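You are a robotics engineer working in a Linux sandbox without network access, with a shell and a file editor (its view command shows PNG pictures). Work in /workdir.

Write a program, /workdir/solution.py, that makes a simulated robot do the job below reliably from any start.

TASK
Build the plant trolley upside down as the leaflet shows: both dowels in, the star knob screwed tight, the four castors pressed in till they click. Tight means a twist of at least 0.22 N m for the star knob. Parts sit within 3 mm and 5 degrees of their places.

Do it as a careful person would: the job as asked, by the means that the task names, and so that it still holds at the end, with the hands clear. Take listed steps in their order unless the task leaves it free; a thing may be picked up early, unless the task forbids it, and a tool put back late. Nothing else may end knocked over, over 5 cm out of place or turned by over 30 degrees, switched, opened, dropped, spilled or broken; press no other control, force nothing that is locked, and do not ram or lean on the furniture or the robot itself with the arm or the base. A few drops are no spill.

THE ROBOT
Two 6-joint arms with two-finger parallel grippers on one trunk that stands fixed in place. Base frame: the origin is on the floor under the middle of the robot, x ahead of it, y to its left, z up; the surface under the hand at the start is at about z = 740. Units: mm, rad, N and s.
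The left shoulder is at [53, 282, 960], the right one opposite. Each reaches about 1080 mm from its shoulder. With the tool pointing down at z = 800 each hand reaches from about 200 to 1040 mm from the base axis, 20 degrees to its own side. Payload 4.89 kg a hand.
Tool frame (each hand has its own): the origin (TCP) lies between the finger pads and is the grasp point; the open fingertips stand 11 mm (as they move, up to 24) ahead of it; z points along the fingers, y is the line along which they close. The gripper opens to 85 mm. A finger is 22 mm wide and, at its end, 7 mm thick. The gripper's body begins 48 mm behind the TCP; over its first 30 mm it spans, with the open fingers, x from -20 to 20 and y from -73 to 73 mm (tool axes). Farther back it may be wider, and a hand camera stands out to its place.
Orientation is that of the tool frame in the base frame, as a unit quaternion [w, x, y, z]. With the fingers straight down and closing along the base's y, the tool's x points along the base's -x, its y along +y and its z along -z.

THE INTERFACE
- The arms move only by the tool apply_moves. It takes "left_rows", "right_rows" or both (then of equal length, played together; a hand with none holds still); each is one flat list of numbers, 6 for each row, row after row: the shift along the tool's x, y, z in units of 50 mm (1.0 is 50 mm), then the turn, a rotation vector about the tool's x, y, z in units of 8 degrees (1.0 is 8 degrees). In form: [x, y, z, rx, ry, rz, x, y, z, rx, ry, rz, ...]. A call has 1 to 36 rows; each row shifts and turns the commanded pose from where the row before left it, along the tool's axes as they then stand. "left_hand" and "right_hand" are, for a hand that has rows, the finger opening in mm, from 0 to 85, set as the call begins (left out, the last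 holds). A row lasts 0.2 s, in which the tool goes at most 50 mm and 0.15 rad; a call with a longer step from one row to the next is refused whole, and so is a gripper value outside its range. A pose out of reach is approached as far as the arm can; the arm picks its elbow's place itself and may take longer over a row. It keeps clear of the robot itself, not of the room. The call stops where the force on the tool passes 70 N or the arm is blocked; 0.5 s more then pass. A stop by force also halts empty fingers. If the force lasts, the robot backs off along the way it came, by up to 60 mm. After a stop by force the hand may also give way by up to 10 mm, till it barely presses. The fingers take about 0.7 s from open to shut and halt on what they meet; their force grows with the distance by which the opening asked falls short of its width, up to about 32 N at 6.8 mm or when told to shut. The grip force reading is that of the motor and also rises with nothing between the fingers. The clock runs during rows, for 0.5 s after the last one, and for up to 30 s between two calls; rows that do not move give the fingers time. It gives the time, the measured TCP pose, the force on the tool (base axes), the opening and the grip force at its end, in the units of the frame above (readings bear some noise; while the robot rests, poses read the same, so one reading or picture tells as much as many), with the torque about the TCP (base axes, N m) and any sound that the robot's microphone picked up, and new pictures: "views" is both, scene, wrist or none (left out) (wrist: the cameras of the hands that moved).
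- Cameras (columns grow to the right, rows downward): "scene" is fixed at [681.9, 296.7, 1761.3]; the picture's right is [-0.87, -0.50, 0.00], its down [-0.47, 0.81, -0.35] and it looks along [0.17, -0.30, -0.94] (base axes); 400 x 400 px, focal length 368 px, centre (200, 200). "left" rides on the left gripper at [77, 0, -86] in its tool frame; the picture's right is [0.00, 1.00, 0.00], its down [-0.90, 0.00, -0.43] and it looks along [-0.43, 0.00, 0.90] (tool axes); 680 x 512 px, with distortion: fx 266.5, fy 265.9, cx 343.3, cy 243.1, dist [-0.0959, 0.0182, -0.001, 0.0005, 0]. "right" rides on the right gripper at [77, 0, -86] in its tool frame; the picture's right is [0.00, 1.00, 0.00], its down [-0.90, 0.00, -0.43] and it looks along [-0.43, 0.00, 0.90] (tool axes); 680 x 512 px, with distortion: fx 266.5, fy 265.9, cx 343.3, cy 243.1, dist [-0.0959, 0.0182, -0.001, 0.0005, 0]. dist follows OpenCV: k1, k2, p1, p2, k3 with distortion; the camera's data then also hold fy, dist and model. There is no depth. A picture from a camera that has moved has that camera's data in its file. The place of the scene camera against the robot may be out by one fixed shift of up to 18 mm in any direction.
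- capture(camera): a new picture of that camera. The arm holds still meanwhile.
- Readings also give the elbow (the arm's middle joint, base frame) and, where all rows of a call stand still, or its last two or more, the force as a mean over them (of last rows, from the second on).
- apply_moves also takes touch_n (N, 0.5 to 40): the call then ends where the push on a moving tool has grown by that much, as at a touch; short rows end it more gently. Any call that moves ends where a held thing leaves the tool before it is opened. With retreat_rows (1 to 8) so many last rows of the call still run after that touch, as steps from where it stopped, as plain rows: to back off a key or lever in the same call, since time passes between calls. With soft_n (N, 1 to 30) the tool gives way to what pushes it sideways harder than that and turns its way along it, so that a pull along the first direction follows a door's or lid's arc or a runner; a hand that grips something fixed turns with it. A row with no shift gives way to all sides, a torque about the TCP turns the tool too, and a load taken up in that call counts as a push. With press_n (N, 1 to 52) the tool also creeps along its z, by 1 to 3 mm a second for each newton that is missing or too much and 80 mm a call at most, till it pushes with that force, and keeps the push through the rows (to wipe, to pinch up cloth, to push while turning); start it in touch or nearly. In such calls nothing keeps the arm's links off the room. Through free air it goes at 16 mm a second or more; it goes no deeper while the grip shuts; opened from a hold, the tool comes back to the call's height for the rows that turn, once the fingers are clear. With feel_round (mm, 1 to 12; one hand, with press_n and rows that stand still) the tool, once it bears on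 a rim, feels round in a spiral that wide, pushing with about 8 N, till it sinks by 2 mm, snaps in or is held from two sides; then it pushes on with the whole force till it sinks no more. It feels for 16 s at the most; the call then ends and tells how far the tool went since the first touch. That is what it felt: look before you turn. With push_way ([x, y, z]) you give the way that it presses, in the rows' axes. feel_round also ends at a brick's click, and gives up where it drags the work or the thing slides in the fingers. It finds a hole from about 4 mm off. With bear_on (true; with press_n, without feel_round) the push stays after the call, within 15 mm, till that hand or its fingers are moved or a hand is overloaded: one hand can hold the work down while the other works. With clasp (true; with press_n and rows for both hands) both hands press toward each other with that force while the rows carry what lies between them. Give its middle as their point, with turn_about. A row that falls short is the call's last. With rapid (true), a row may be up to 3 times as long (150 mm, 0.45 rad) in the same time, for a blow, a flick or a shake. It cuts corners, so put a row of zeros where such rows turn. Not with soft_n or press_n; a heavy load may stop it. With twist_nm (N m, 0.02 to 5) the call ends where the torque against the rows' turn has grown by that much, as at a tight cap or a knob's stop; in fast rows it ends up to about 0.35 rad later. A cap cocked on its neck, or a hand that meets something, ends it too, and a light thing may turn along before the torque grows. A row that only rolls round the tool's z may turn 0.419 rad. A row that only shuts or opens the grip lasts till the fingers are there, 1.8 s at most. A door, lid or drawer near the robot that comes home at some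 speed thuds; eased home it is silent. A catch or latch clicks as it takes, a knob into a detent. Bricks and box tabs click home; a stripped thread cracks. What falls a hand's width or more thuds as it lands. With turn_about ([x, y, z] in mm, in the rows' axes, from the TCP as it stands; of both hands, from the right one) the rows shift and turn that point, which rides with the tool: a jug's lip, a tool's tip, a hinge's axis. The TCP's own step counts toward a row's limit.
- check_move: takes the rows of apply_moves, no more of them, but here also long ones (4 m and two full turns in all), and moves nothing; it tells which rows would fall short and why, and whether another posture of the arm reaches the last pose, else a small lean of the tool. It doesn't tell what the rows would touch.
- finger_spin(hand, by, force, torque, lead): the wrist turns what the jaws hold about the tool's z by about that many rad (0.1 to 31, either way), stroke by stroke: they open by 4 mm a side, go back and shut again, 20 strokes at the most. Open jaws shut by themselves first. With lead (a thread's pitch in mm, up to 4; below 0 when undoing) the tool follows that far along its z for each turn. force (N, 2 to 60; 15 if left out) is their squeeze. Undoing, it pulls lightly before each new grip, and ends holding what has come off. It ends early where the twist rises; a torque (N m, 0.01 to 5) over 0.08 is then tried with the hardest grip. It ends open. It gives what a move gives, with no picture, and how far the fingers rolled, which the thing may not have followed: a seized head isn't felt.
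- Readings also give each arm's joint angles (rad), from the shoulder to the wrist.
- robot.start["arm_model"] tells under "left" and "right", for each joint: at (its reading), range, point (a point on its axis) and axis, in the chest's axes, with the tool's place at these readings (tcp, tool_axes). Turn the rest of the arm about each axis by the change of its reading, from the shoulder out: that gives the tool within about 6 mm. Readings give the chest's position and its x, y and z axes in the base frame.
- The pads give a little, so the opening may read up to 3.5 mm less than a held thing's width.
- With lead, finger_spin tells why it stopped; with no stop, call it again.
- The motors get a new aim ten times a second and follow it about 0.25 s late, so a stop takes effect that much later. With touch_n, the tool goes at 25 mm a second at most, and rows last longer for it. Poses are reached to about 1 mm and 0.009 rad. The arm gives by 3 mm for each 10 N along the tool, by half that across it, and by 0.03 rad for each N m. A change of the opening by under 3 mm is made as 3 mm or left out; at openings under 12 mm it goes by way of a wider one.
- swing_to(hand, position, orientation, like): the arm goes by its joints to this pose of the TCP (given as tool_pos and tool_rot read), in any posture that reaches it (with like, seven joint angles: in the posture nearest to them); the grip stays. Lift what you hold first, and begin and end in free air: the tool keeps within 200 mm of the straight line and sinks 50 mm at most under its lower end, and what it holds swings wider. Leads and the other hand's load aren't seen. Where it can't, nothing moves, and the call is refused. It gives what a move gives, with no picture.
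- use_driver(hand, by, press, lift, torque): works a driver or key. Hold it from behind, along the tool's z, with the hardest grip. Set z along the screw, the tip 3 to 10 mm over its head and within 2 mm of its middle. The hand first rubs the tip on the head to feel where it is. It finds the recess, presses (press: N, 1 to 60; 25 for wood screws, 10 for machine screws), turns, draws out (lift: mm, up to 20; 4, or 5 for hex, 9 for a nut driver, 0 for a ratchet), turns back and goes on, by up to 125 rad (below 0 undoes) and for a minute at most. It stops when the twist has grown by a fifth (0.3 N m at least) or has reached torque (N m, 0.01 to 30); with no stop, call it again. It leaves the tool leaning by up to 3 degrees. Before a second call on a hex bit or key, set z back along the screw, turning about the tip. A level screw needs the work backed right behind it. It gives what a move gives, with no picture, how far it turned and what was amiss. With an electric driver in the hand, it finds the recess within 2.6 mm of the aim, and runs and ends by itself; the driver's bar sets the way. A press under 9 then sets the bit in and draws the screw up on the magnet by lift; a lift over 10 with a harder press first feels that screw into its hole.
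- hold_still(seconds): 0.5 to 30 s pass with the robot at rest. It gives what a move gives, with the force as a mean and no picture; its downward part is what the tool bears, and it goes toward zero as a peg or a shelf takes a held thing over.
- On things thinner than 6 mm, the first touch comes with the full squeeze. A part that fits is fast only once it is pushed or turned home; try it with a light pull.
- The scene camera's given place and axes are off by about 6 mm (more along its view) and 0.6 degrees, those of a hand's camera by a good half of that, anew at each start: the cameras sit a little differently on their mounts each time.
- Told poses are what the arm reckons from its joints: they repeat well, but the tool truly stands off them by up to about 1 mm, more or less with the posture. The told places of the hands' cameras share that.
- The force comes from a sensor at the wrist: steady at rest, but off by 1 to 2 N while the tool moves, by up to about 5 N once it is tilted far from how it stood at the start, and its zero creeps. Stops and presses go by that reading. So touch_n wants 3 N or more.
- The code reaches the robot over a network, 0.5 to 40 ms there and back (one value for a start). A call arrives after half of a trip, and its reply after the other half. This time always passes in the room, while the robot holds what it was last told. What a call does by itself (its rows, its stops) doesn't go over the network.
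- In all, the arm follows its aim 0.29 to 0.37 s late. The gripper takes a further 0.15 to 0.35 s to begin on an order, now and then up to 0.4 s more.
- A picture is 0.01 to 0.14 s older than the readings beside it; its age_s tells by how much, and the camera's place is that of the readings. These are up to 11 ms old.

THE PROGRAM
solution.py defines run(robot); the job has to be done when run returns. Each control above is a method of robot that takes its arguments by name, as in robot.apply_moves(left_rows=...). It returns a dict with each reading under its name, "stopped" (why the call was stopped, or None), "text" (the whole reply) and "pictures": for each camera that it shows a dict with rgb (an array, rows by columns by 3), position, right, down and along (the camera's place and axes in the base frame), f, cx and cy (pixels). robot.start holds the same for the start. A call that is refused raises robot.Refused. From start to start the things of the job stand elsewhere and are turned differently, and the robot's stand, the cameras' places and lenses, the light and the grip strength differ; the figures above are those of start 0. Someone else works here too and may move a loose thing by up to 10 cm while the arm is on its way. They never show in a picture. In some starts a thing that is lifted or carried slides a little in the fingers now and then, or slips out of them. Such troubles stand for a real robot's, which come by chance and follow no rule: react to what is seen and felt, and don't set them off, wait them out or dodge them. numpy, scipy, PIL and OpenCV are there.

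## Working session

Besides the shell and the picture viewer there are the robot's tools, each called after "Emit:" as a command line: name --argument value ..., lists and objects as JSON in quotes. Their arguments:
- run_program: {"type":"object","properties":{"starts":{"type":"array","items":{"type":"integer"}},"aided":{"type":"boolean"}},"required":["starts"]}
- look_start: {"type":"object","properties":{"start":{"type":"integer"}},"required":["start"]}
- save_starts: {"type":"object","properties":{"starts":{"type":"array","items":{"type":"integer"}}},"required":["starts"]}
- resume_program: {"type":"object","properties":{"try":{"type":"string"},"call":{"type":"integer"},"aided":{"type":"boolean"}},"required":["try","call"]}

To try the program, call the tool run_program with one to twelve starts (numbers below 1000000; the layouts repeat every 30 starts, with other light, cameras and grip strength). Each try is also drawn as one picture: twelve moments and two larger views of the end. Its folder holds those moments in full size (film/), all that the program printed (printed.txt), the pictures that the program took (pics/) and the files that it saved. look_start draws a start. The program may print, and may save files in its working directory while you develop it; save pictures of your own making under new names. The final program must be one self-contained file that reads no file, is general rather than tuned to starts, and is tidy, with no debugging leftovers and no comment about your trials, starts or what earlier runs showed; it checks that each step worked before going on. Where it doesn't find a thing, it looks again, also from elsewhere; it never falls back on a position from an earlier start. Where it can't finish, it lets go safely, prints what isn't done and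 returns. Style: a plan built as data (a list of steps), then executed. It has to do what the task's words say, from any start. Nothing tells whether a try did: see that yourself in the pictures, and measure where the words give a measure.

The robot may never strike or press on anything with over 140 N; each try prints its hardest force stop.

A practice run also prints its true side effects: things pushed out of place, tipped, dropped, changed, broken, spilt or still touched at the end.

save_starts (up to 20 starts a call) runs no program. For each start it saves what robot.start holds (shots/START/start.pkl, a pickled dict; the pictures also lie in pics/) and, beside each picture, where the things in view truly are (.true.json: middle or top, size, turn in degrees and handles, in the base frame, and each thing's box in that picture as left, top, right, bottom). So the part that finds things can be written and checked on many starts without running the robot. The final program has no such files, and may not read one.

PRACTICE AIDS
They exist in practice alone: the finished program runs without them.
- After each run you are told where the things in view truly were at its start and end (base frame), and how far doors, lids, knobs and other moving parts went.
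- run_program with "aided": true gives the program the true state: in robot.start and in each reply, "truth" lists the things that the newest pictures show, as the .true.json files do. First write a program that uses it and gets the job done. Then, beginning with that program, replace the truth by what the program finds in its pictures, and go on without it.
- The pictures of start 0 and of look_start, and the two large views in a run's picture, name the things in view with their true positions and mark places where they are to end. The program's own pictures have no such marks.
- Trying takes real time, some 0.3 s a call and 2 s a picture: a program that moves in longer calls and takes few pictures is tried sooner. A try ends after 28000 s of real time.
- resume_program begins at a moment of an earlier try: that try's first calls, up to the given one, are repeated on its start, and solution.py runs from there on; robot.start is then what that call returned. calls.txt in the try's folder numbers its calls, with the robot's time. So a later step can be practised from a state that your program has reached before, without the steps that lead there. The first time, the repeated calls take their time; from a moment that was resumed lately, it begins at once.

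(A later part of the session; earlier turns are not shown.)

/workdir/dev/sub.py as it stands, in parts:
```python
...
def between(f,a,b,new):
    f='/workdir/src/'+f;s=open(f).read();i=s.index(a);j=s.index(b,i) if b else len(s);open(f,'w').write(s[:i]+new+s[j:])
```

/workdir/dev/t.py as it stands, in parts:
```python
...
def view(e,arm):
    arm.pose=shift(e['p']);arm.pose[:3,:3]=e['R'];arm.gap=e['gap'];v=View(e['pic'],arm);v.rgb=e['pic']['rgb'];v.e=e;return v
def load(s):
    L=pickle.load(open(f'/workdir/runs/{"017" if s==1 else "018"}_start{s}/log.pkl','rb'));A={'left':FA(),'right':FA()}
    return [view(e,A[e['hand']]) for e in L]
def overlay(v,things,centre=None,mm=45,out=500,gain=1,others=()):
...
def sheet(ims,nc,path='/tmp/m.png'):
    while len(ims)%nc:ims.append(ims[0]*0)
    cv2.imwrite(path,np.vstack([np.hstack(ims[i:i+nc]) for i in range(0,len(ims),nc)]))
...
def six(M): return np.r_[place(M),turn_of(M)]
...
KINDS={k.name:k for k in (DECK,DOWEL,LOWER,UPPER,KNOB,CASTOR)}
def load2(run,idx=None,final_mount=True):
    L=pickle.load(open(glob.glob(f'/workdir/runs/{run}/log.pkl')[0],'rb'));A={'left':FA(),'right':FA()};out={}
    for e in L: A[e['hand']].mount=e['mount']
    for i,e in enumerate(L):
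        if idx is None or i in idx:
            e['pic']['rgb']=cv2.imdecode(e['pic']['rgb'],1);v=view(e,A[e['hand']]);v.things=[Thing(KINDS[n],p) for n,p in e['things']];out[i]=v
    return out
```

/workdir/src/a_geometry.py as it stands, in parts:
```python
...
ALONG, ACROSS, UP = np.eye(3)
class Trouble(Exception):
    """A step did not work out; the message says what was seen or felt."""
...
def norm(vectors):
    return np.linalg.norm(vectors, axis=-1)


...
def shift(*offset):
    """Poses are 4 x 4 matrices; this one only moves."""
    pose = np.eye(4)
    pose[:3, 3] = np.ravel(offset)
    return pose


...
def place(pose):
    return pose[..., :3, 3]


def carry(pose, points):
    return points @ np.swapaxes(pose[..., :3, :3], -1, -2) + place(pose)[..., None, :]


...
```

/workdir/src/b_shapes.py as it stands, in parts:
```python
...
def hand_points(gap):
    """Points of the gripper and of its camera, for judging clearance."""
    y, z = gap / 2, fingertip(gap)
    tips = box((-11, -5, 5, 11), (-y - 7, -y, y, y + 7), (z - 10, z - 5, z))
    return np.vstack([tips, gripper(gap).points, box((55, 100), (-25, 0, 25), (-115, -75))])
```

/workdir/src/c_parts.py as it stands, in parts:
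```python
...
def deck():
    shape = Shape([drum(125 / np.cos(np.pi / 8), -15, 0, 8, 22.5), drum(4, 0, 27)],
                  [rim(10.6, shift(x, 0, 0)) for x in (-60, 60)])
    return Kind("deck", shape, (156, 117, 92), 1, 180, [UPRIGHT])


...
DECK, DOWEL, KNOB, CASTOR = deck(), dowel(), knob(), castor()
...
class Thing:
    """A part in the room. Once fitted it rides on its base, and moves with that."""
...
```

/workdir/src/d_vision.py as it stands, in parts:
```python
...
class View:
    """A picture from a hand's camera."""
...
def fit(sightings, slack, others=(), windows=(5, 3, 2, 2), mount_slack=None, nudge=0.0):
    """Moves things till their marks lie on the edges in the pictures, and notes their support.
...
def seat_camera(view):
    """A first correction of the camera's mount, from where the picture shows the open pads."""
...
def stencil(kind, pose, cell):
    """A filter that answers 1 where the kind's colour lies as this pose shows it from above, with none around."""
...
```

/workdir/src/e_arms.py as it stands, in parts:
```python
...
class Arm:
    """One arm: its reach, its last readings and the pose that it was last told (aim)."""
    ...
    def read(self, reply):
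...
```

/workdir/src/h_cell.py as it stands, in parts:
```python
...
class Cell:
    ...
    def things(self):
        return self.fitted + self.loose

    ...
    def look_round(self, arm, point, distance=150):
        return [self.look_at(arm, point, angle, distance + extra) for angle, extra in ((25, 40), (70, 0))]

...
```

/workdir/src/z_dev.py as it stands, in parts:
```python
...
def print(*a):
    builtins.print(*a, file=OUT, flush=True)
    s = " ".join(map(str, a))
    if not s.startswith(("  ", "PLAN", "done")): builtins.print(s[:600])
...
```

Emit:
run_program --starts '[17,18,19,20]' --aided true

```text
start 17: the program ran to its end; ended at 455 s after 200 calls; force stops 0; side effects: none; picture: runs/026_start17/film.png
truly, at the start (base frame, mm): lower batten middle [935.0, 302.0, 774.0], turned 0.0 degrees; upper batten middle [935.0, 388.0, 774.0], turned 0.0 degrees; locating dowel middle [840.0, 230.0, 768.0], turned -90.0 degrees; locating dowel middle [900.0, 230.0, 768.0], turned -90.0 degrees; star knob middle [850.0, -130.0, 766.0], turned 0.0 degrees; stem castor middle [845.0, -224.0, 790.0], turned -90.0 degrees; stem castor middle [845.0, -309.0, 790.0], turned -90.0 degrees; stem castor middle [925.0, -224.0, 790.0], turned -90.0 degrees; stem castor middle [925.0, -309.0, 790.0], turned -90.0 degrees; trolley deck middle [965.0, 40.0, 776.0], turned -90.0 degrees
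truly, at the end (base frame, mm): lower batten middle [935.0, 302.0, 774.0], turned 0.0 degrees; upper batten middle [935.0, 388.0, 774.0], turned 0.0 degrees; locating dowel middle [980.0, 262.0, 760.0], turned -120.0 degrees; star knob middle [850.0, -130.0, 766.0], turned 0.0 degrees; stem castor middle [845.0, -223.0, 790.0], turned -90.0 degrees; stem castor middle [845.0, -308.0, 790.0], turned -90.0 degrees; stem castor middle [925.0, -223.0, 790.0], turned -90.0 degrees; stem castor middle [925.0, -308.0, 790.0], turned -90.0 degrees; seat cover middle [962.0, -519.0, 798.0], its own corners [[832.0, -636.0, 799.0], [1080.0, -641.0, 799.0], [1087.0, -409.0, 799.0], [839.0, -404.0, 799.0]], 100% lying open; stool seat board middle [960.0, -520.0, 789.0], turned 0.0 degrees
truly, parts that move: island right top drawer slides from 0 (shut) to 351 (open) mm: 0 at the start, 0 to 0 on the way, 0 at the end; first panel cam turns from 0 (shut) to 170 (open) degrees: -0 at the start, -0 to -0 on the way, -0 at the end
put in the dowels: PRACTICE DROP of the dowel near [935.9 135.  807.6]
put in the dowels: PRACTICE DROP of the dowel near [841.1 232.4 788.5]
put in the dowels: the hand met something above the dowel
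put in the dowels: the hand met something above the dowel
put in the dowels: the hand met something above the dowel
put in the dowels: the hand met something above the dowel
put in the dowels: the hand met something above the dowel
put in the dowels: the hand met something above the dowel
put in the dowels: the hand met something above the dowel
put in the dowels: the hand met something above the dowel
put in the dowels: the hand met something above the dowel
put in the dowels: the hand met something above the dowel
put in the dowels: the hand met something above the dowel
put in the dowels: the hand met something above the dowel
stopped: it failed too often; not done: put in the dowels, lay the lower batten over stud and dowels, lay the upper batten across it, screw the star knob tight, press in the castors
calls 200 views 51 cpu 103

start 18: the program ran to its end; ended at 892 s after 366 calls; force stops 0; side effects: none; picture: runs/026_start18/film.png
truly, at the start (base frame, mm): lower batten middle [935.0, 302.0, 774.0], turned 0.0 degrees; upper batten middle [935.0, 388.0, 774.0], turned 0.0 degrees; locating dowel middle [840.0, 230.0, 768.0], turned -90.0 degrees; locating dowel middle [900.0, 230.0, 768.0], turned -90.0 degrees; star knob middle [850.0, -130.0, 766.0], turned 0.0 degrees; stem castor middle [845.0, -224.0, 790.0], turned -90.0 degrees; stem castor middle [845.0, -309.0, 790.0], turned -90.0 degrees; stem castor middle [925.0, -224.0, 790.0], turned -90.0 degrees; stem castor middle [925.0, -309.0, 790.0], turned -90.0 degrees; seat cover middle [962.0, -519.0, 798.0], its own corners [[832.0, -636.0, 799.0], [1080.0, -641.0, 799.0], [1087.0, -409.0, 799.0], [839.0, -404.0, 799.0]], 100% lying open; stool seat board middle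 [960.0, -520.0, 789.0], turned 0.0 degrees
truly, at the end (base frame, mm): lower batten middle [965.0, 39.0, 779.0], turned -92.0 degrees; upper batten middle [965.0, 39.0, 779.0], turned -3.0 degrees; locating dowel middle [968.0, 100.0, 773.0], turned -105.0 degrees; locating dowel middle [963.0, -20.0, 773.0], turned -121.0 degrees; star knob middle [965.0, 40.0, 799.0], turned -69.0 degrees; stem castor middle [1070.0, 0.0, 793.0], turned -127.0 degrees; stem castor middle [845.0, -308.0, 790.0], turned -90.0 degrees; stem castor middle [925.0, -223.0, 790.0], turned -90.0 degrees; stem castor middle [925.0, -308.0, 790.0], turned -90.0 degrees; seat cover middle [962.0, -519.0, 798.0], its own corners [[832.0, -636.0, 799.0], [1080.0, -641.0, 799.0], [1087.0, -409.0, 799.0], [839.0, -404.0, 799.0]], 100% lying open; stool seat board middle [960.0, -520.0, 789.0], turned 0.0 degrees
truly, parts that move: island right top drawer slides from 0 (shut) to 351 (open) mm: 0 at the start, 0 to 0 on the way, 0 at the end
put in the dowels: PRACTICE DROP of the dowel near [936.2 135.1 809. ]
put in the dowels: PRACTICE DROP of the dowel near [933.2  12.8 807.8]
put in the dowels: the dowel is not where it was
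screw the star knob tight: PRACTICE DROP of the star knob near [888.  -35.1 814.7]
press in the castors: PRACTICE DROP of the castor near [1016.2   23.8  870.2]
press in the castors: no hand can bring the castor from where it lies to its place
press in the castors: no hand can bring the castor from where it lies to its place
press in the castors: no hand can bring the castor from where it lies to its place
press in the castors: no hand can bring the castor from where it lies to its place
press in the castors: no hand can bring the castor from where it lies to its place
press in the castors: no hand can bring the castor from where it lies to its place
press in the castors: no hand can bring the castor from where it lies to its place
press in the castors: no hand can bring the castor from where it lies to its place
press in the castors: no hand can bring the castor from where it lies to its place
press in the castors: no hand can bring the castor from where it lies to its place
press in the castors: no hand can bring the castor from where it lies to its place
stopped: it failed too often; not done: press in the castors
calls 366 views 68 cpu 114

start 19: the program ran to its end; ended at 1213 s after 556 calls; force stops 0; side effects: none; picture: runs/026_start19/film.png
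truly, at the start (base frame, mm): lower batten middle [935.0, 302.0, 774.0], turned 0.0 degrees; upper batten middle [935.0, 388.0, 774.0], turned 0.0 degrees; locating dowel middle [840.0, 230.0, 768.0], turned -90.0 degrees; locating dowel middle [900.0, 230.0, 768.0], turned -90.0 degrees; star knob middle [850.0, -130.0, 766.0], turned 0.0 degrees; stem castor middle [845.0, -224.0, 790.0], turned -90.0 degrees; stem castor middle [845.0, -309.0, 790.0], turned -90.0 degrees; stem castor middle [925.0, -224.0, 790.0], turned -90.0 degrees; stem castor middle [925.0, -309.0, 790.0], turned -90.0 degrees; seat cover middle [962.0, -519.0, 798.0], its own corners [[832.0, -636.0, 799.0], [1080.0, -641.0, 799.0], [1087.0, -409.0, 799.0], [839.0, -404.0, 799.0]], 100% lying open; stool seat board middle [960.0, -520.0, 789.0], turned 0.0 degrees
truly, at the end (base frame, mm): lower batten middle [966.0, 40.0, 779.0], turned -91.0 degrees; upper batten middle [966.0, 40.0, 779.0], turned -1.0 degrees; locating dowel middle [967.0, 100.0, 773.0], turned -107.0 degrees; star knob middle [965.0, 40.0, 799.0], turned -70.0 degrees; stem castor middle [1062.0, 30.0, 806.0], turned -121.0 degrees; stem castor middle [873.0, 37.0, 806.0], turned -42.0 degrees; stem castor middle [961.0, 134.0, 806.0], turned -135.0 degrees; stem castor middle [963.0, -69.0, 806.0], turned -101.0 degrees; seat cover middle [962.0, -519.0, 798.0], its own corners [[832.0, -636.0, 799.0], [1080.0, -641.0, 799.0], [1087.0, -409.0, 799.0], [839.0, -404.0, 799.0]], 100% lying open; stool seat board middle [960.0, -520.0, 789.0], turned 0.0 degrees
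truly, parts that move: island right top drawer slides from 0 (shut) to 351 (open) mm: 0 at the start, 0 to 0 on the way, 0 at the end
put in the dowels: PRACTICE DROP of the dowel near [935.3 134.4 807.9]
put in the dowels: PRACTICE DROP of the dowel near [933.  136.  799.5]
screw the star knob tight: PRACTICE DROP of the star knob near [887.2 -34.6 814.4]
screw the star knob tight: the thread did not take
screw the star knob tight: the hand met something above the star knob
press in the castors: PRACTICE DROP of the castor near [ 921.8 -116.6  840.2]
press in the castors: the castor slipped out of the fingers
calls 556 views 100 cpu 121

start 20: the program ran to its end; ended at 994 s after 431 calls; force stops 0; side effects: none; picture: runs/026_start20/film.png
truly, at the start (base frame, mm): lower batten middle [935.0, 302.0, 774.0], turned 0.0 degrees; upper batten middle [935.0, 388.0, 774.0], turned 0.0 degrees; locating dowel middle [840.0, 230.0, 768.0], turned -90.0 degrees; locating dowel middle [900.0, 230.0, 768.0], turned -90.0 degrees; star knob middle [850.0, -130.0, 766.0], turned 0.0 degrees; stem castor middle [845.0, -224.0, 790.0], turned -90.0 degrees; stem castor middle [845.0, -309.0, 790.0], turned -90.0 degrees; stem castor middle [925.0, -224.0, 790.0], turned -90.0 degrees; stem castor middle [925.0, -309.0, 790.0], turned -90.0 degrees; seat cover middle [962.0, -519.0, 798.0], its own corners [[832.0, -636.0, 799.0], [1080.0, -641.0, 799.0], [1087.0, -409.0, 799.0], [839.0, -404.0, 799.0]], 100% lying open; stool seat board middle [960.0, -520.0, 789.0], turned 0.0 degrees
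truly, at the end (base frame, mm): lower batten middle [965.0, 39.0, 779.0], turned -92.0 degrees; upper batten middle [965.0, 39.0, 779.0], turned -2.0 degrees; locating dowel middle [968.0, 100.0, 773.0], turned -104.0 degrees; star knob middle [965.0, 40.0, 799.0], turned -8.0 degrees; stem castor middle [1094.0, -81.0, 775.0], turned -156.0 degrees; stem castor middle [1060.0, 28.0, 806.0], turned -122.0 degrees; stem castor middle [962.0, 134.0, 806.0], turned -137.0 degrees; stem castor middle [961.0, -69.0, 806.0], turned -97.0 degrees; seat cover middle [962.0, -519.0, 798.0], its own corners [[832.0, -636.0, 799.0], [1080.0, -641.0, 799.0], [1087.0, -409.0, 799.0], [839.0, -404.0, 799.0]], 100% lying open; stool seat board middle [960.0, -520.0, 789.0], turned 0.0 degrees
truly, parts that move: island right top drawer slides from 0 (shut) to 351 (open) mm: 0 at the start, 0 to 0 on the way, 0 at the end
put in the dowels: PRACTICE DROP of the dowel near [935.5 134.5 808.1]
put in the dowels: PRACTICE DROP of the dowel near [900.  230.1 788.8]
screw the star knob tight: PRACTICE DROP of the star knob near [912.1  28.1 829.5]
press in the castors: PRACTICE DROP of the castor near [977.8 -32.7 863. ]
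press in the castors: no hand can bring the castor from where it lies to its place
press in the castors: no hand can bring the castor from where it lies to its place
press in the castors: no hand can bring the castor from where it lies to its place
press in the castors: no hand can bring the castor from where it lies to its place
press in the castors: no hand can bring the castor from where it lies to its place
press in the castors: no hand can bring the castor from where it lies to its place
press in the castors: no hand can bring the castor from where it lies to its place
press in the castors: no hand can bring the castor from where it lies to its place
press in the castors: no hand can bring the castor from where it lies to its place
press in the castors: no hand can bring the castor from where it lies to its place
press in the castors: no hand can bring the castor from where it lies to its place
press in the castors: no hand can bring the castor from where it lies to its place
stopped: it failed too often; not done: press in the castors
calls 431 views 80 cpu 105
```

```bash
cd /workdir; grep -A8 'PRACTICE DROP of the dowel near .841' runs/026_start17/dev.txt | cut -c1-200; grep PLAN runs/026_start17/dev.txt | tail -8 | cut -c1-110; echo; grep -A22 'PRACTICE DROP of the star' runs/026_start19/dev.txt | grep -v 'work d'| cut -c1-190; cat > /tmp/a.py <<'EOF'
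exec(open('/workdir/dev/t.py').read())
ims=[]
for r,i in (('026_start17',-3),('026_start18',-1),('026_start20',-1)):
    L=pickle.load(open(f'/workdir/runs/{r}/log.pkl','rb'));n=len(L)
    for j in range(n-1,0,-1):
        v=load2(r,[j])[j];tr=[x for x in v.e['truth'] if x['name'] in('locating dowel','stem castor') and x['tilt']>20]
        if tr: print(r,j,tr);ims.append(overlay(v,[],tr[0]['centre'],90,400));break
sheet(ims,3)
EOF
rm -f /tmp/m.png; python /tmp/a.py
```

```text
put in the dowels: PRACTICE DROP of the dowel near [841.1 232.4 788.5]
PLAN dowel [840.2 230.9 775.7] left cost 0.03 w 10 slant 0.0 | az 40 lean 35 cam 0.6 spare 197 roll -134 -> [964.8 100.2 773. ] az 35 lean 35 cam 0.6 spare 37 roll -132 
  v22 located dowel at [841.3 232.7 770.5] yaw 39.7 tilt 0.0 sup 0.69 | err [1.3 2.7 2.5] true yaw -78.0 tilt 0 <<<<
  [71 176s] l jaws=0 p[835.5 227.6 797.9] e[ 0.2 -0.1  0.3] er[0.2 0.  0.3] F[-0.4 -0.2  0.9]  gap 10.0 spare 195 roll -133  
  v23 hold d[ 0.  0.  0. -0.  0. -0.] dowel at [927.9  74.3 808.1] yaw 35.0 tilt 0.3 sup 0.31 | err [1.9 1.3 2.1] true yaw -83.0 tilt 3 <<<<
  v23 work d[-0.5  1.4  5. ] deck at [964.5  41.5 775. ] yaw -90.7 tilt 0.0 sup 0.89 | err [-0.5  1.5  5. ] true yaw -90.0 tilt 0 <<<<
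  v24 hold d[ 1.8 -0.  -1.9  0.   0.9 -0. ] dowel at [966.  102.1 799.1] yaw 34.3 tilt 1.0 sup 0.41 | err [2.  2.1 5.1] true yaw -84.0 tilt 3 <<<<
  v24 work d[-0.7  0.7  0.5] deck at [963.8  42.2 775.5] yaw -90.7 tilt 0.0 sup 0.95 | err [-1.2  2.2  5.5] true yaw -90.0 tilt 0 <<<<
  [80 187s] l touch_n=5 p[957.8  97.8 812.9] e[0. 0. 0.] er[-0.  0. -0.] F[-0.7 -0.6  2.2]  gap 10.0 spare 39 roll -133 the force on the tool changed by as much as was as 
PLAN dowel [981.  262.2 762.5] left cost 20.59 w 10 slant 0.0 | az 40 lean 52 cam 0.2 spare 82 roll 140 -> [72
PLAN dowel [981.9 261.4 761.9] left cost 22.23 w 10 slant 0.0 | az 40 lean 52 cam -0.2 spare 81 roll -40 -> [7
PLAN dowel [975.  263.4 759.9] left cost 25.49 w 10 slant 0.0 | az 19 lean 48 cam -0.4 spare 131 roll -41 -> [
PLAN dowel [974.6 264.5 759.7] left cost 26.07 w 10 slant 0.0 | az 41 lean 52 cam 0.2 spare 85 roll 142 -> [72
PLAN dowel [982.  260.7 762.5] left cost 19.74 w 10 slant 0.0 | az 7 lean 54 cam 0.5 spare 145 roll 134 -> [72
PLAN dowel [980.5 261.8 763.3] left cost 22.33 w 10 slant 0.0 | az 40 lean 52 cam -0.2 spare 83 roll -40 -> [7
PLAN dowel [974.7 263.4 760.3] left cost 26.76 w 10 slant 0.0 | az 42 lean 52 cam 0.2 spare 84 roll 142 -> [62
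PLAN dowel [982.1 262.  761.4] left cost 24.37 w 10 slant 0.0 | az 23 lean 56 cam 0.3 spare 118 roll 132 -> [7

screw the star knob tight: PRACTICE DROP of the star knob near [887.2 -34.6 814.4]
PLAN star knob [868.6 -99.  772.5] left cost 2.00 w 35.5 slant 0.0 | az -52 lean 45 cam 0.7 spare 109 roll 155 -> [964.8  40.5 804.5] az -26 lean 45 cam 0.7 spare 98 roll 170 
  v53 located star knob at [869.  -98.2 771.1] yaw -51.6 tilt 0.0 sup 0.71 | err [ 0.   0.8 -0.1] true yaw 8.0 tilt 0
  [232 449s] l jaws=0 p[863.5 -90.9 780.6] e[ 0.4 -0.1 -0.6] er[-0.  -0.1 -0.3] F[ 1.3 -0.2  2.2]  gap 35.5 spare 109 roll 155  
  v54 hold d[-4.5 -0.2  3.   0.   1.2 -0. ] star knob at [923.8  61.2 832.7] yaw -25.9 tilt 1.2 sup 0.77 | err [-2.1  1.1 -1.5] true yaw 35.0 tilt 11 <<<<
  v55 hold d[ 0.2 -0.1  0.2  0.   0.  -0. ] star knob at [965.4  41.5 820.7] yaw -26.0 tilt 0.3 sup 0.76 | err [-1.6  1.4 -1.5] true yaw 35.0 tilt 10 <<<<
  [241 461s] l touch_n=5 p[957.9  43.8 828.1] e[0. 0. 0.] er[-0.  0.  0.] F[ 1.3 -0.5  1.1]  gap 35.5 spare 95 roll 170 the force on the tool changed by as much as was as 
  [242 462s] l  p[957.9  43.8 828.1] e[0. 0. 0.] er[-0.  0.  0.] F[ 1.3 -0.4  0.8] T[0.08, 0.28, 0.0] gap 35.5 spare 95 roll 170  
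  [243 464s] l  p[958.2  43.8 831.5] e[ 0.3  0.  -0.6] er[-0.  0.  0.] F[ 1.1 -0.2 -0.2] T[0.02, 0.21, -0.03] gap 35.5 spare 95 roll 170  
  [244 465s] l  p[958.   43.9 828. ] e[ 0.1  0.1 -0.1] er[-0.  -0.1 -0. ] F[1.6 0.  2.2] T[0.03, 0.29, -0.04] gap 35.5 spare 95 roll 170  
  [245 468s] l  p[964.9  49.1 827.8] e[0.3 0.4 3.9] er[-0.3 -0.3 -0.1] F[1.3 0.7 9. ] T[0.28, 0.09, -0.1] gap 35.5 spare 11 roll 101  
  [246 469s] l  p[964.7  48.5 828. ] e[ 0.1 -0.2  0.2] er[-0.  -0.1 -0.2] F[ 0.6 -0.5  3. ] T[0.34, 0.13, -0.14] gap 35.5 spare 10 roll 101  
  [247 470s] l  p[964.7  48.4 830.8] e[ 0.1 -0.3 -1. ] er[-0.1 -0.1 -0.1] F[ 0.1 -0.6  1.8] T[0.27, 0.1, -0.09] gap 35.5 spare 10 roll 101  
  [248 471s] l  p[964.6  48.6 827.9] e[-0.  -0.1  0.1] er[-0.1 -0.1 -0.1] F[ 0.3 -0.2  2.6] T[0.28, 0.1, -0.1] gap 35.5 spare 10 roll 101  
screw the star knob tight: the thread did not take
  v56 hold d[-0.4  0.2  0.2 -0.  -0.   0. ] star knob at [868.7 -97.9 792.2] yaw -52.0 tilt 0.1 sup 0.67 | err [-1.2  2.1  1. ] true yaw 9.0 tilt 11 <<<<
  [256 484s] l touch_n=5 p[864.4 -91.1 789.6] e[0. 0. 0.] er[ 0.  0. -0.] F[1.4 0.  2.6]  gap 35.5 spare 107 roll 155 the force on the tool changed by as much as was as 
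PLAN star knob [869.4 -97.4 774.5] left cost 1.31 w 35.5 slant 0.0 | az -52 lean 45 cam 0.7 spare 109 roll 155 -> [965.   40.8 804.5] az -26 lean 45 cam 0.7 spare 98 roll 170 
  v58 located star knob at [ 872.  -100.1  771.3] yaw -52.9 tilt 0.0 sup 0.68 | err [-0.   0.9  0.1] true yaw 7.0 tilt 0
screw the star knob tight: the hand met something above the star knob
PLAN star knob [ 872.  -100.1  771.3] left cost 1.54 w 35.5 slant 0.0 | az 7 lean 45 cam 0.7 spare 70 roll -151 -> [965.   40.8 804.5] az -26 lean 45 cam 0.7 spare 98 roll 170 
026_start17 50 [{'name': 'locating dowel', 'centre': [980.0, 262.0, 760.0], 'size': [10.0, 10.0, 26.0], 'yaw': -120.0, 'tilt': 90, 'foot_top_z': [753.0, 767.0]}]
026_start18 67 [{'name': 'stem castor', 'centre': [1070.0, 0.0, 793.0], 'size': [45.0, 28.0, 66.0], 'yaw': -127.0, 'tilt': 111, 'foot_top_z': [759.0, 826.0]}]
026_start20 79 [{'name': 'stem castor', 'centre': [1094.0, -81.0, 775.0], 'size': [45.0, 28.0, 66.0], 'yaw': -156.0, 'tilt': 101, 'foot_top_z': [745.0, 804.0]}]
```

View /tmp/m.png

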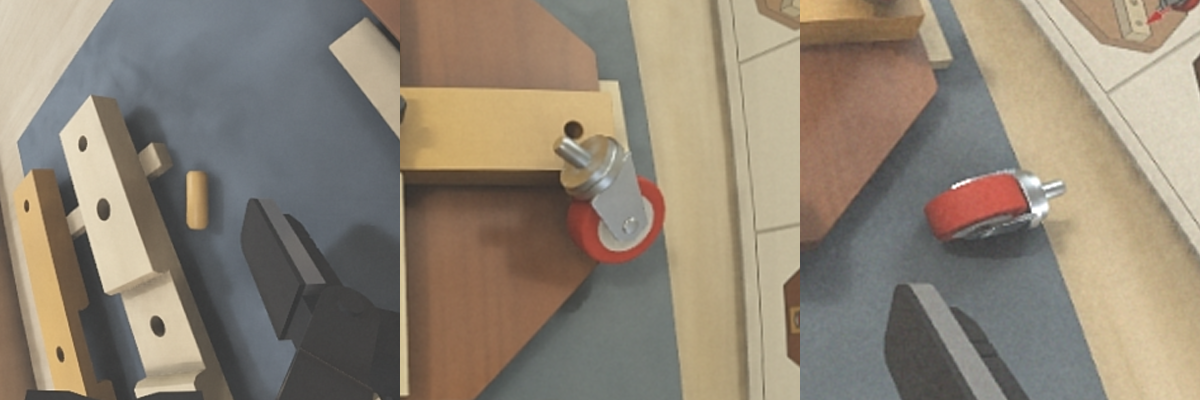

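```bash
cd /workdir; head -32 runs/026_start17/dev.txt | cut -c1-180; grep 'located dowel' runs/026_start17/dev.txt | tail -6 | cut -c1-150; cat > /tmp/a.py <<'EOF'
exec(open('/workdir/dev/t.py').read())
V=load2('026_start17',[1,2,15,23])
ims=[]
for i in (1,2,15,23):
    v=V[i];ims.append(overlay(v,[v.hand,V[15].things[0]],None,out=600))
sheet(ims,2)
EOF
rm -f /tmp/m.png; python /tmp/a.py
```

```text
  seed 86775
  [28 67s] l jaws=85 p[615.8 176.  929.6] e[ 1.  -1.5 -2. ] er[ 0.3 -0.1  0.2] F[-1.7 -0.2  2.2]  gap 85.2 spare 418 roll 147  
  mount left [-0.39, -3.67, 2.04, -0.21, 0.4, 0.72]
  mount right [1.99, -1.37, 8.63, -0.08, 0.04, 0.24]
  found deck [964.9  40.2 770. ] -89.9 0.0 0.92
  found dowel [839.5 226.3 766.6] 0.7 0.0 0.59
  found dowel [899.4 232.1 774.3] 0.2 0.0 0.5
  found lower batten [936.3 302.3 780.9] -0.8 0.0 0.63
  found upper batten [937.2 387.4 778. ] -0.9 0.0 0.74
  found star knob [ 849.8 -130.   771.5] 0.2 0.0 0.65
  found castor [ 924.7 -310.9  803.7] -90.9 0.0 0.71
  found castor [ 924.8 -225.9  803.5] -90.8 0.0 0.74
  found castor [ 845.2 -311.1  803.9] -89.7 0.0 0.7
  found castor [ 844.7 -226.   803.7] -88.9 0.0 0.65
  missing [] views 13 cpu 41
PLAN dowel [899.4 232.1 774.3] left cost 0.01 w 10 slant 0.0 | az -40 lean 35 cam 0.6 spare 186 roll 143 -> [964.8 100.2 773. ] az -50 lean 35 cam 0.6 spare 81 roll 141 
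  v14 located dowel at [902.6 231.  773.6] yaw -39.9 tilt 0.0 sup 0.66 | err [2.6 1.  5.6] true yaw -90.0 tilt 0 <<<<
  [38 111s] l jaws=0 p[896.7 235.9 801. ] e[ 0.1 -0.2  0.3] er[ 0.3 -0.1  0. ] F[-1.3 -0.3  2.7]  gap 10.0 spare 182 roll 143  
put in the dowels: PRACTICE DROP of the dowel near [935.9 135.  807.6]
PLAN dowel [839.5 226.3 766.6] left cost 0.38 w 10 slant 0.0 | az 41 lean 35 cam 0.6 spare 193 roll -132 -> [964.8 100.2 773. ] az 35 lean 35 cam 0.6 spare 37 roll -132 
  v18 located dowel at [841.1 232.4 768.7] yaw 40.5 tilt 0.0 sup 0.67 | err [1.1 2.4 0.7] true yaw -90.0 tilt 0 <<<<
  [56 149s] l jaws=0 p[835.2 227.5 796.2] e[0.  0.2 0.4] er[-0.2 -0.   0. ] F[-0.4 -0.1  0.8]  gap 10.0 spare 195 roll -133  
put in the dowels: PRACTICE DROP of the dowel near [841.1 232.4 788.5]
PLAN dowel [840.2 230.9 775.7] left cost 0.03 w 10 slant 0.0 | az 40 lean 35 cam 0.6 spare 197 roll -134 -> [964.8 100.2 773. ] az 35 lean 35 cam 0.6 spare 37 roll -132 
  v22 located dowel at [841.3 232.7 770.5] yaw 39.7 tilt 0.0 sup 0.69 | err [1.3 2.7 2.5] true yaw -78.0 tilt 0 <<<<
  [71 176s] l jaws=0 p[835.5 227.6 797.9] e[ 0.2 -0.1  0.3] er[0.2 0.  0.3] F[-0.4 -0.2  0.9]  gap 10.0 spare 195 roll -133  
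  v23 hold d[ 0.  0.  0. -0.  0. -0.] dowel at [927.9  74.3 808.1] yaw 35.0 tilt 0.3 sup 0.31 | err [1.9 1.3 2.1] true yaw -83.0 tilt 3 <<<<
  v23 work d[-0.5  1.4  5. ] deck at [964.5  41.5 775. ] yaw -90.7 tilt 0.0 sup 0.89 | err [-0.5  1.5  5. ] true yaw -90.0 tilt 0 <<<<
  v24 hold d[ 1.8 -0.  -1.9  0.   0.9 -0. ] dowel at [966.  102.1 799.1] yaw 34.3 tilt 1.0 sup 0.41 | err [2.  2.1 5.1] true yaw -84.0 tilt 3 <<<<
  v24 work d[-0.7  0.7  0.5] deck at [963.8  42.2 775.5] yaw -90.7 tilt 0.0 sup 0.95 | err [-1.2  2.2  5.5] true yaw -90.0 tilt 0 <<<<
  [80 187s] l touch_n=5 p[957.8  97.8 812.9] e[0. 0. 0.] er[-0.  0. -0.] F[-0.7 -0.6  2.2]  gap 10.0 spare 39 roll -133 the force on the tool changed by as much as was as 
  [82 198s] l press_n=8 p[960.6  97.3 802.3] e[0. 0. 0.] er[0. 0. 0.] F[ 0.3 -0.1  2.5]  gap 10.0 spare 39 roll -133 it sank and bears again, or is held from two sides; the command
  v40 located dowel at [974.6 264.5 759.7] yaw -119.5 tilt 90.0 sup 0.63 | err [-5.4  2.5 -0.3] true yaw -120.0 tilt 90 <<<<
  v42 located dowel at [982.  260.7 762.5] yaw -120.0 tilt 90.0 sup 0.65 | err [ 2.  -1.3  2.5] true yaw -120.0 tilt 90 <<<<
  v44 located dowel at [980.5 261.8 763.3] yaw -121.0 tilt 90.0 sup 0.81 | err [ 0.5 -0.2  3.3] true yaw -120.0 tilt 90 <<<<
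  v46 located dowel at [974.7 263.4 760.3] yaw -119.1 tilt 90.0 sup 0.56 | err [-5.3  1.4  0.3] true yaw -120.0 tilt 90 <<<<
  v48 located dowel at [982.1 262.  761.4] yaw -119.9 tilt 90.0 sup 0.64 | err [ 2.1 -0.   1.4] true yaw -120.0 tilt 90 <<<<
  v50 located dowel at [981.6 262.9 760.7] yaw -120.7 tilt 90.0 sup 0.75 | err [1.6 0.9 0.7] true yaw -120.0 tilt 90
```

View /tmp/m.png

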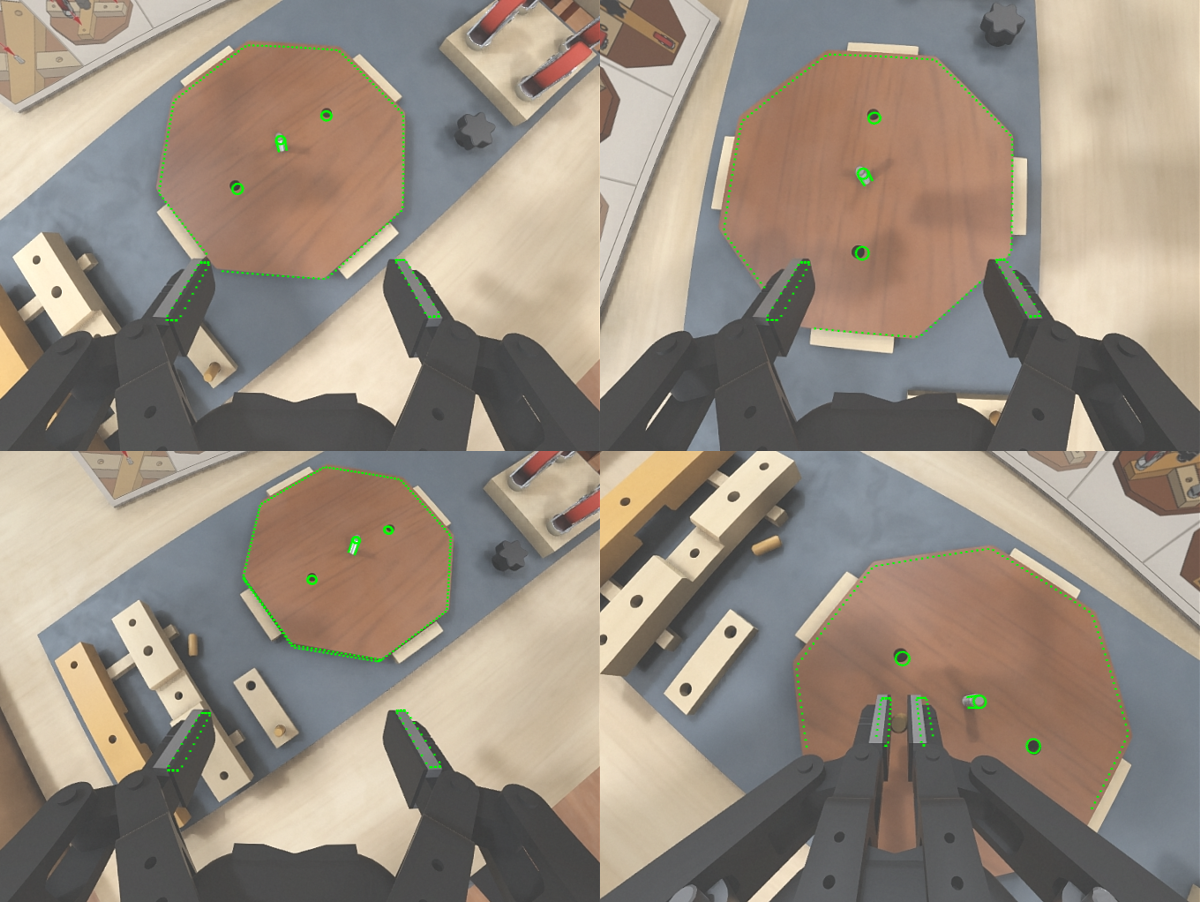

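```bash
cd /workdir; cat > /tmp/a.py <<'EOF'
exec(open('/workdir/dev/t.py').read())
V=load2('026_start17',[0,1,2,15])
v=V[1];res=[]
for nudge in product(range(-9, 10, 3), range(-9, 10, 3), range(-12, 13, 4), [0], [0], [0]):
    v.arm.mount=np.eye(4);fit([(v.hand,v)],{},mount_slack=[6,6,8,.01,.01,.01],nudge=nudge);res.append((v.hand.support,place(v.arm.mount)))
res.sort(key=lambda r:-r[0]);seen=[]
for s,p in res:
    if all(norm(p-q)>1 for q in seen):
        seen.append(p)
        v.arm.mount=shift(p);deck=Thing(DECK,V[15].things[0].pose);views=[V[1],V[2]]
        fit([(t,w) for w in views for t in (deck,w.hand)],{deck:[8,8,8,.01,.01,4]},windows=(12,9,6,4,3,2,2),mount_slack=[2,2,2,.4,.4,.4])
        print(round(s,2),p,'->',six(v.arm.mount),deck.at,round(deck.support,2),round(views[0].hand.support,2))
        if len(seen)==1: m=shift(p)
        if len(seen)>4:break
v.arm.mount=m
sheet([overlay(v,[v.hand],carry(v.hand.pose,np.array([[11,s*46,-8.]]))[0],28,450,1.6) for s in(-1,1)],2)
EOF
rm -f /tmp/m.png; python /tmp/a.py
```

```text
0.6 [-0.59 -3.29  1.96] -> [-0.51 -3.88  2.37 -0.26  0.43  0.65] [966.49  39.35 773.65] 0.92 0.45
0.58 [ 4.57 -3.23  1.9 ] -> [ 4.61 -4.08  2.43 -0.42 -0.28 -0.51] [965.15  40.27 773.83] 0.88 0.52
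0.57 [1.9  0.46 2.37] -> [ 1.84 -1.49  6.07 -0.04  0.04 -0.11] [966.08  40.63 770.22] 0.95 0.9
0.57 [ 1.89 -2.64  8.89] -> [ 1.84 -1.49  6.09 -0.04  0.04 -0.11] [966.07  40.64 770.2 ] 0.95 0.9
0.57 [ 1.89 -0.16  3.62] -> [ 1.84 -1.49  6.08 -0.04  0.04 -0.11] [966.07  40.63 770.22] 0.95 0.9
```

View /tmp/m.png

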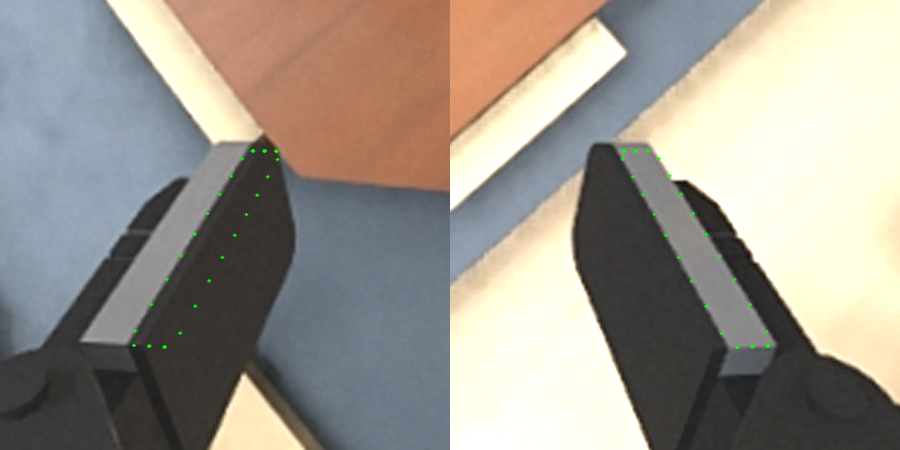

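```bash
cd /workdir; cat > /tmp/a.py <<'EOF'
from dev.sub import *
between('d_vision.py','def seat_camera(view):','def stencil(','''def seat_camera(view):
    """A first correction of the camera's mount, from where the picture shows the open pads."""
    mounts = [shift(offset) for offset in product(range(-9, 10, 3), range(-9, 10, 3), range(-12, 13, 4))]
    for windows, keep in (((5, 3, 2), 60), ((9, 6, 4, 3, 2, 2), 1)):
        results = []
        for view.arm.mount in mounts:
            fit([(view.hand, view)], {}, windows=windows, mount_slack=[6, 6, 8, 0.01, 0.01, 0.01])
            results.append((view.hand.support, view.arm.mount))
        mounts = [mount for _, mount in sorted(results, key=lambda result: -result[0])[:keep]]
    view.arm.mount = mounts[0]


''')
between('h_cell.py','        for arm in self.arms:\n            views = self.look_round(arm, deck.at - 30','    def follow_deck','''        for arm in self.arms:
            for back in (30, 0, 70):
                views = self.look_round(arm, deck.at - back * ALONG, 80 + back)
                seat_camera(views[0])
                fit([(thing, view) for view in views for thing in (deck, view.hand)], {deck: [8, 8, 8, 0.01, 0.01, 4]},
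                    windows=(12, 9, 6, 4, 3, 2, 2), mount_slack=[2, 2, 2, 0.4, 0.4, 0.4])
                if min(deck.support, views[0].hand.support) > 0.65:
                    break
            if deck.support < 0.5:
                raise Trouble(f"the {arm.side} camera does not show the deck clearly")

''')
EOF
python /tmp/a.py; cat > /tmp/b.py <<'EOF'
exec(open('/workdir/dev/t.py').read())
from multiprocessing import Pool
cv2.setNumThreads(1)
def one(s):
    st=pickle.load(open(f'/workdir/shots/{s}/start.pkl','rb'));R=types.SimpleNamespace(start=st);o=[]
    for side in('left','right'):
        a=Arm(R,side);v=View(st['pictures'][side],a);t=time.time();seat_camera(v)
        fit([(v.hand,v)],{},mount_slack=[.5,.5,.5,.01,.01,.01]);o.append(f"{v.hand.support:.2f} {place(a.mount).round(1)}")
    return f"{s} "+" | ".join(o)+f" {time.time()-t:.0f}s"
if __name__=='__main__':
    with Pool(4) as p: print("\n".join(p.map(one,range(30))))
EOF
nproc; OMP_NUM_THREADS=1 python /tmp/b.py
```

```text
2
0 0.89 [-0.1  1.3  0.4] | 0.80 [2.9 0.6 0.5] 3s
1 0.88 [-3.1  1.7 -4.3] | 0.89 [1.  0.7 0.7] 2s
2 0.92 [-1.5  5.8 -5.8] | 0.88 [ 1.6 -0.9  7.6] 3s
3 0.86 [ 1.9  3.9 -4.4] | 0.73 [-0.7  0.9  8.7] 2s
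4 0.88 [-3.2  0.9 -0.7] | 0.87 [ 1.8 -0.7 -4.3] 3s
5 0.85 [-0.2  0.6  3.6] | 0.84 [1.2 0.3 1.6] 2s
6 0.92 [ 2.5 -1.7 -5.4] | 0.76 [-0.6 -3.2 -7.6] 3s
7 0.88 [4.9 0.6 0.6] | 0.80 [ 1.9 -4.4  4.7] 2s
8 0.84 [-1.3 -2.5  4.9] | 0.91 [ 2.3 -4.3 -5.1] 2s
9 0.76 [-3.4  1.4  3.5] | 0.91 [-3.2  3.1 -2.3] 2s
10 0.92 [-1.1  1.2  2.5] | 0.87 [1.  2.9 4. ] 2s
11 0.88 [ 1.9 -1.1 -0.9] | 0.85 [-5.1  0.1  1.6] 2s
12 0.90 [4.4 3.9 1.7] | 0.75 [0.9 2.1 1.2] 2s
13 0.90 [ 2.5  2.7 -4.2] | 0.80 [0.1 2.5 1.6] 2s
14 0.85 [-1.2 -1.   5.2] | 0.91 [-2.3 -0.5  3.9] 2s
15 0.95 [-3.5 -2.8 -2.3] | 0.92 [3.2 1.5 4.1] 2s
16 0.89 [  2.8   1.7 -11.3] | 0.91 [2.5 4.4 1.3] 2s
17 0.95 [ 1.9 -0.7  6.2] | 0.77 [ 1.7 -1.5  8.9] 2s
18 0.80 [ 1.3 -1.9 -3.9] | 0.90 [0.4 0.6 3.6] 2s
19 0.87 [ 2.6 -0.6 -5.6] | 0.91 [-6.1 -0.5  0.6] 2s
20 0.93 [0.9 0.6 4.2] | 0.80 [-0.4 -1.5  1.4] 2s
21 0.91 [ 5.3 -0.5 -1.4] | 0.90 [-3.2  0.6 -5.5] 2s
22 0.89 [ 4.  -0.1  3.8] | 0.73 [-0.2 -0.   4.1] 2s
23 0.94 [-2.6 -0.7 -0.8] | 0.74 [-2.6 -0.7  8.6] 2s
24 0.89 [-2.7 -0.1  0.9] | 0.78 [-2.9 -1.9  1. ] 2s
25 0.85 [ 2.1  3.3 -5.7] | 0.90 [-0.2  0.4  1.4] 2s
26 0.93 [-2.9 -1.3 -2.3] | 0.84 [-1.7 -3.6 -6.8] 2s
27 0.79 [-1.4  1.4 -3. ] | 0.89 [ 0.   1.4 -1.2] 2s
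28 0.90 [ 0.   1.4 -9.2] | 0.82 [-1.7 -0.5  1. ] 2s
29 0.92 [ 2.4  1.  11.1] | 0.85 [-0.4  0.8 -2.3] 2s
```

```bash
cd /workdir; python - <<'EOF'
exec(open('/workdir/dev/t.py').read())
st=pickle.load(open('/workdir/shots/0/start.pkl','rb'));a=Arm(types.SimpleNamespace(start=st),'left');print(a.hand,a.link,a.length,a.offset,a.shoulder,len(hand_points(40)),[len(k.shape.points) for k in KINDS.values()])
EOF
ls runs/026_start19/film | head -20; python - <<'EOF'
import cv2,glob
f=sorted(glob.glob('/workdir/runs/026_start19/film/*'));ims=[cv2.imread(x) for x in (f[8],f[10])];print(ims[0].shape)
cv2.imwrite('/tmp/m.png',cv2.hconcat([cv2.resize(i,(560,int(560*i.shape[0]/i.shape[1]))) for i in ims]))
EOF
```

```text
242.08106 100.04811999999998 817.0230078307939 -133.96591999999998 [ 59.9 420.1 960. ] 324 [212, 108, 99, 99, 305, 403]
00_0s.png
01_42s.png
02_98s.png
03_143s.png
04_212s.png
05_293s.png
06_363s.png
07_513s.png
08_714s.png
09_930s.png
10_1035s.png
11_1213s.png
(400, 640, 3)
```

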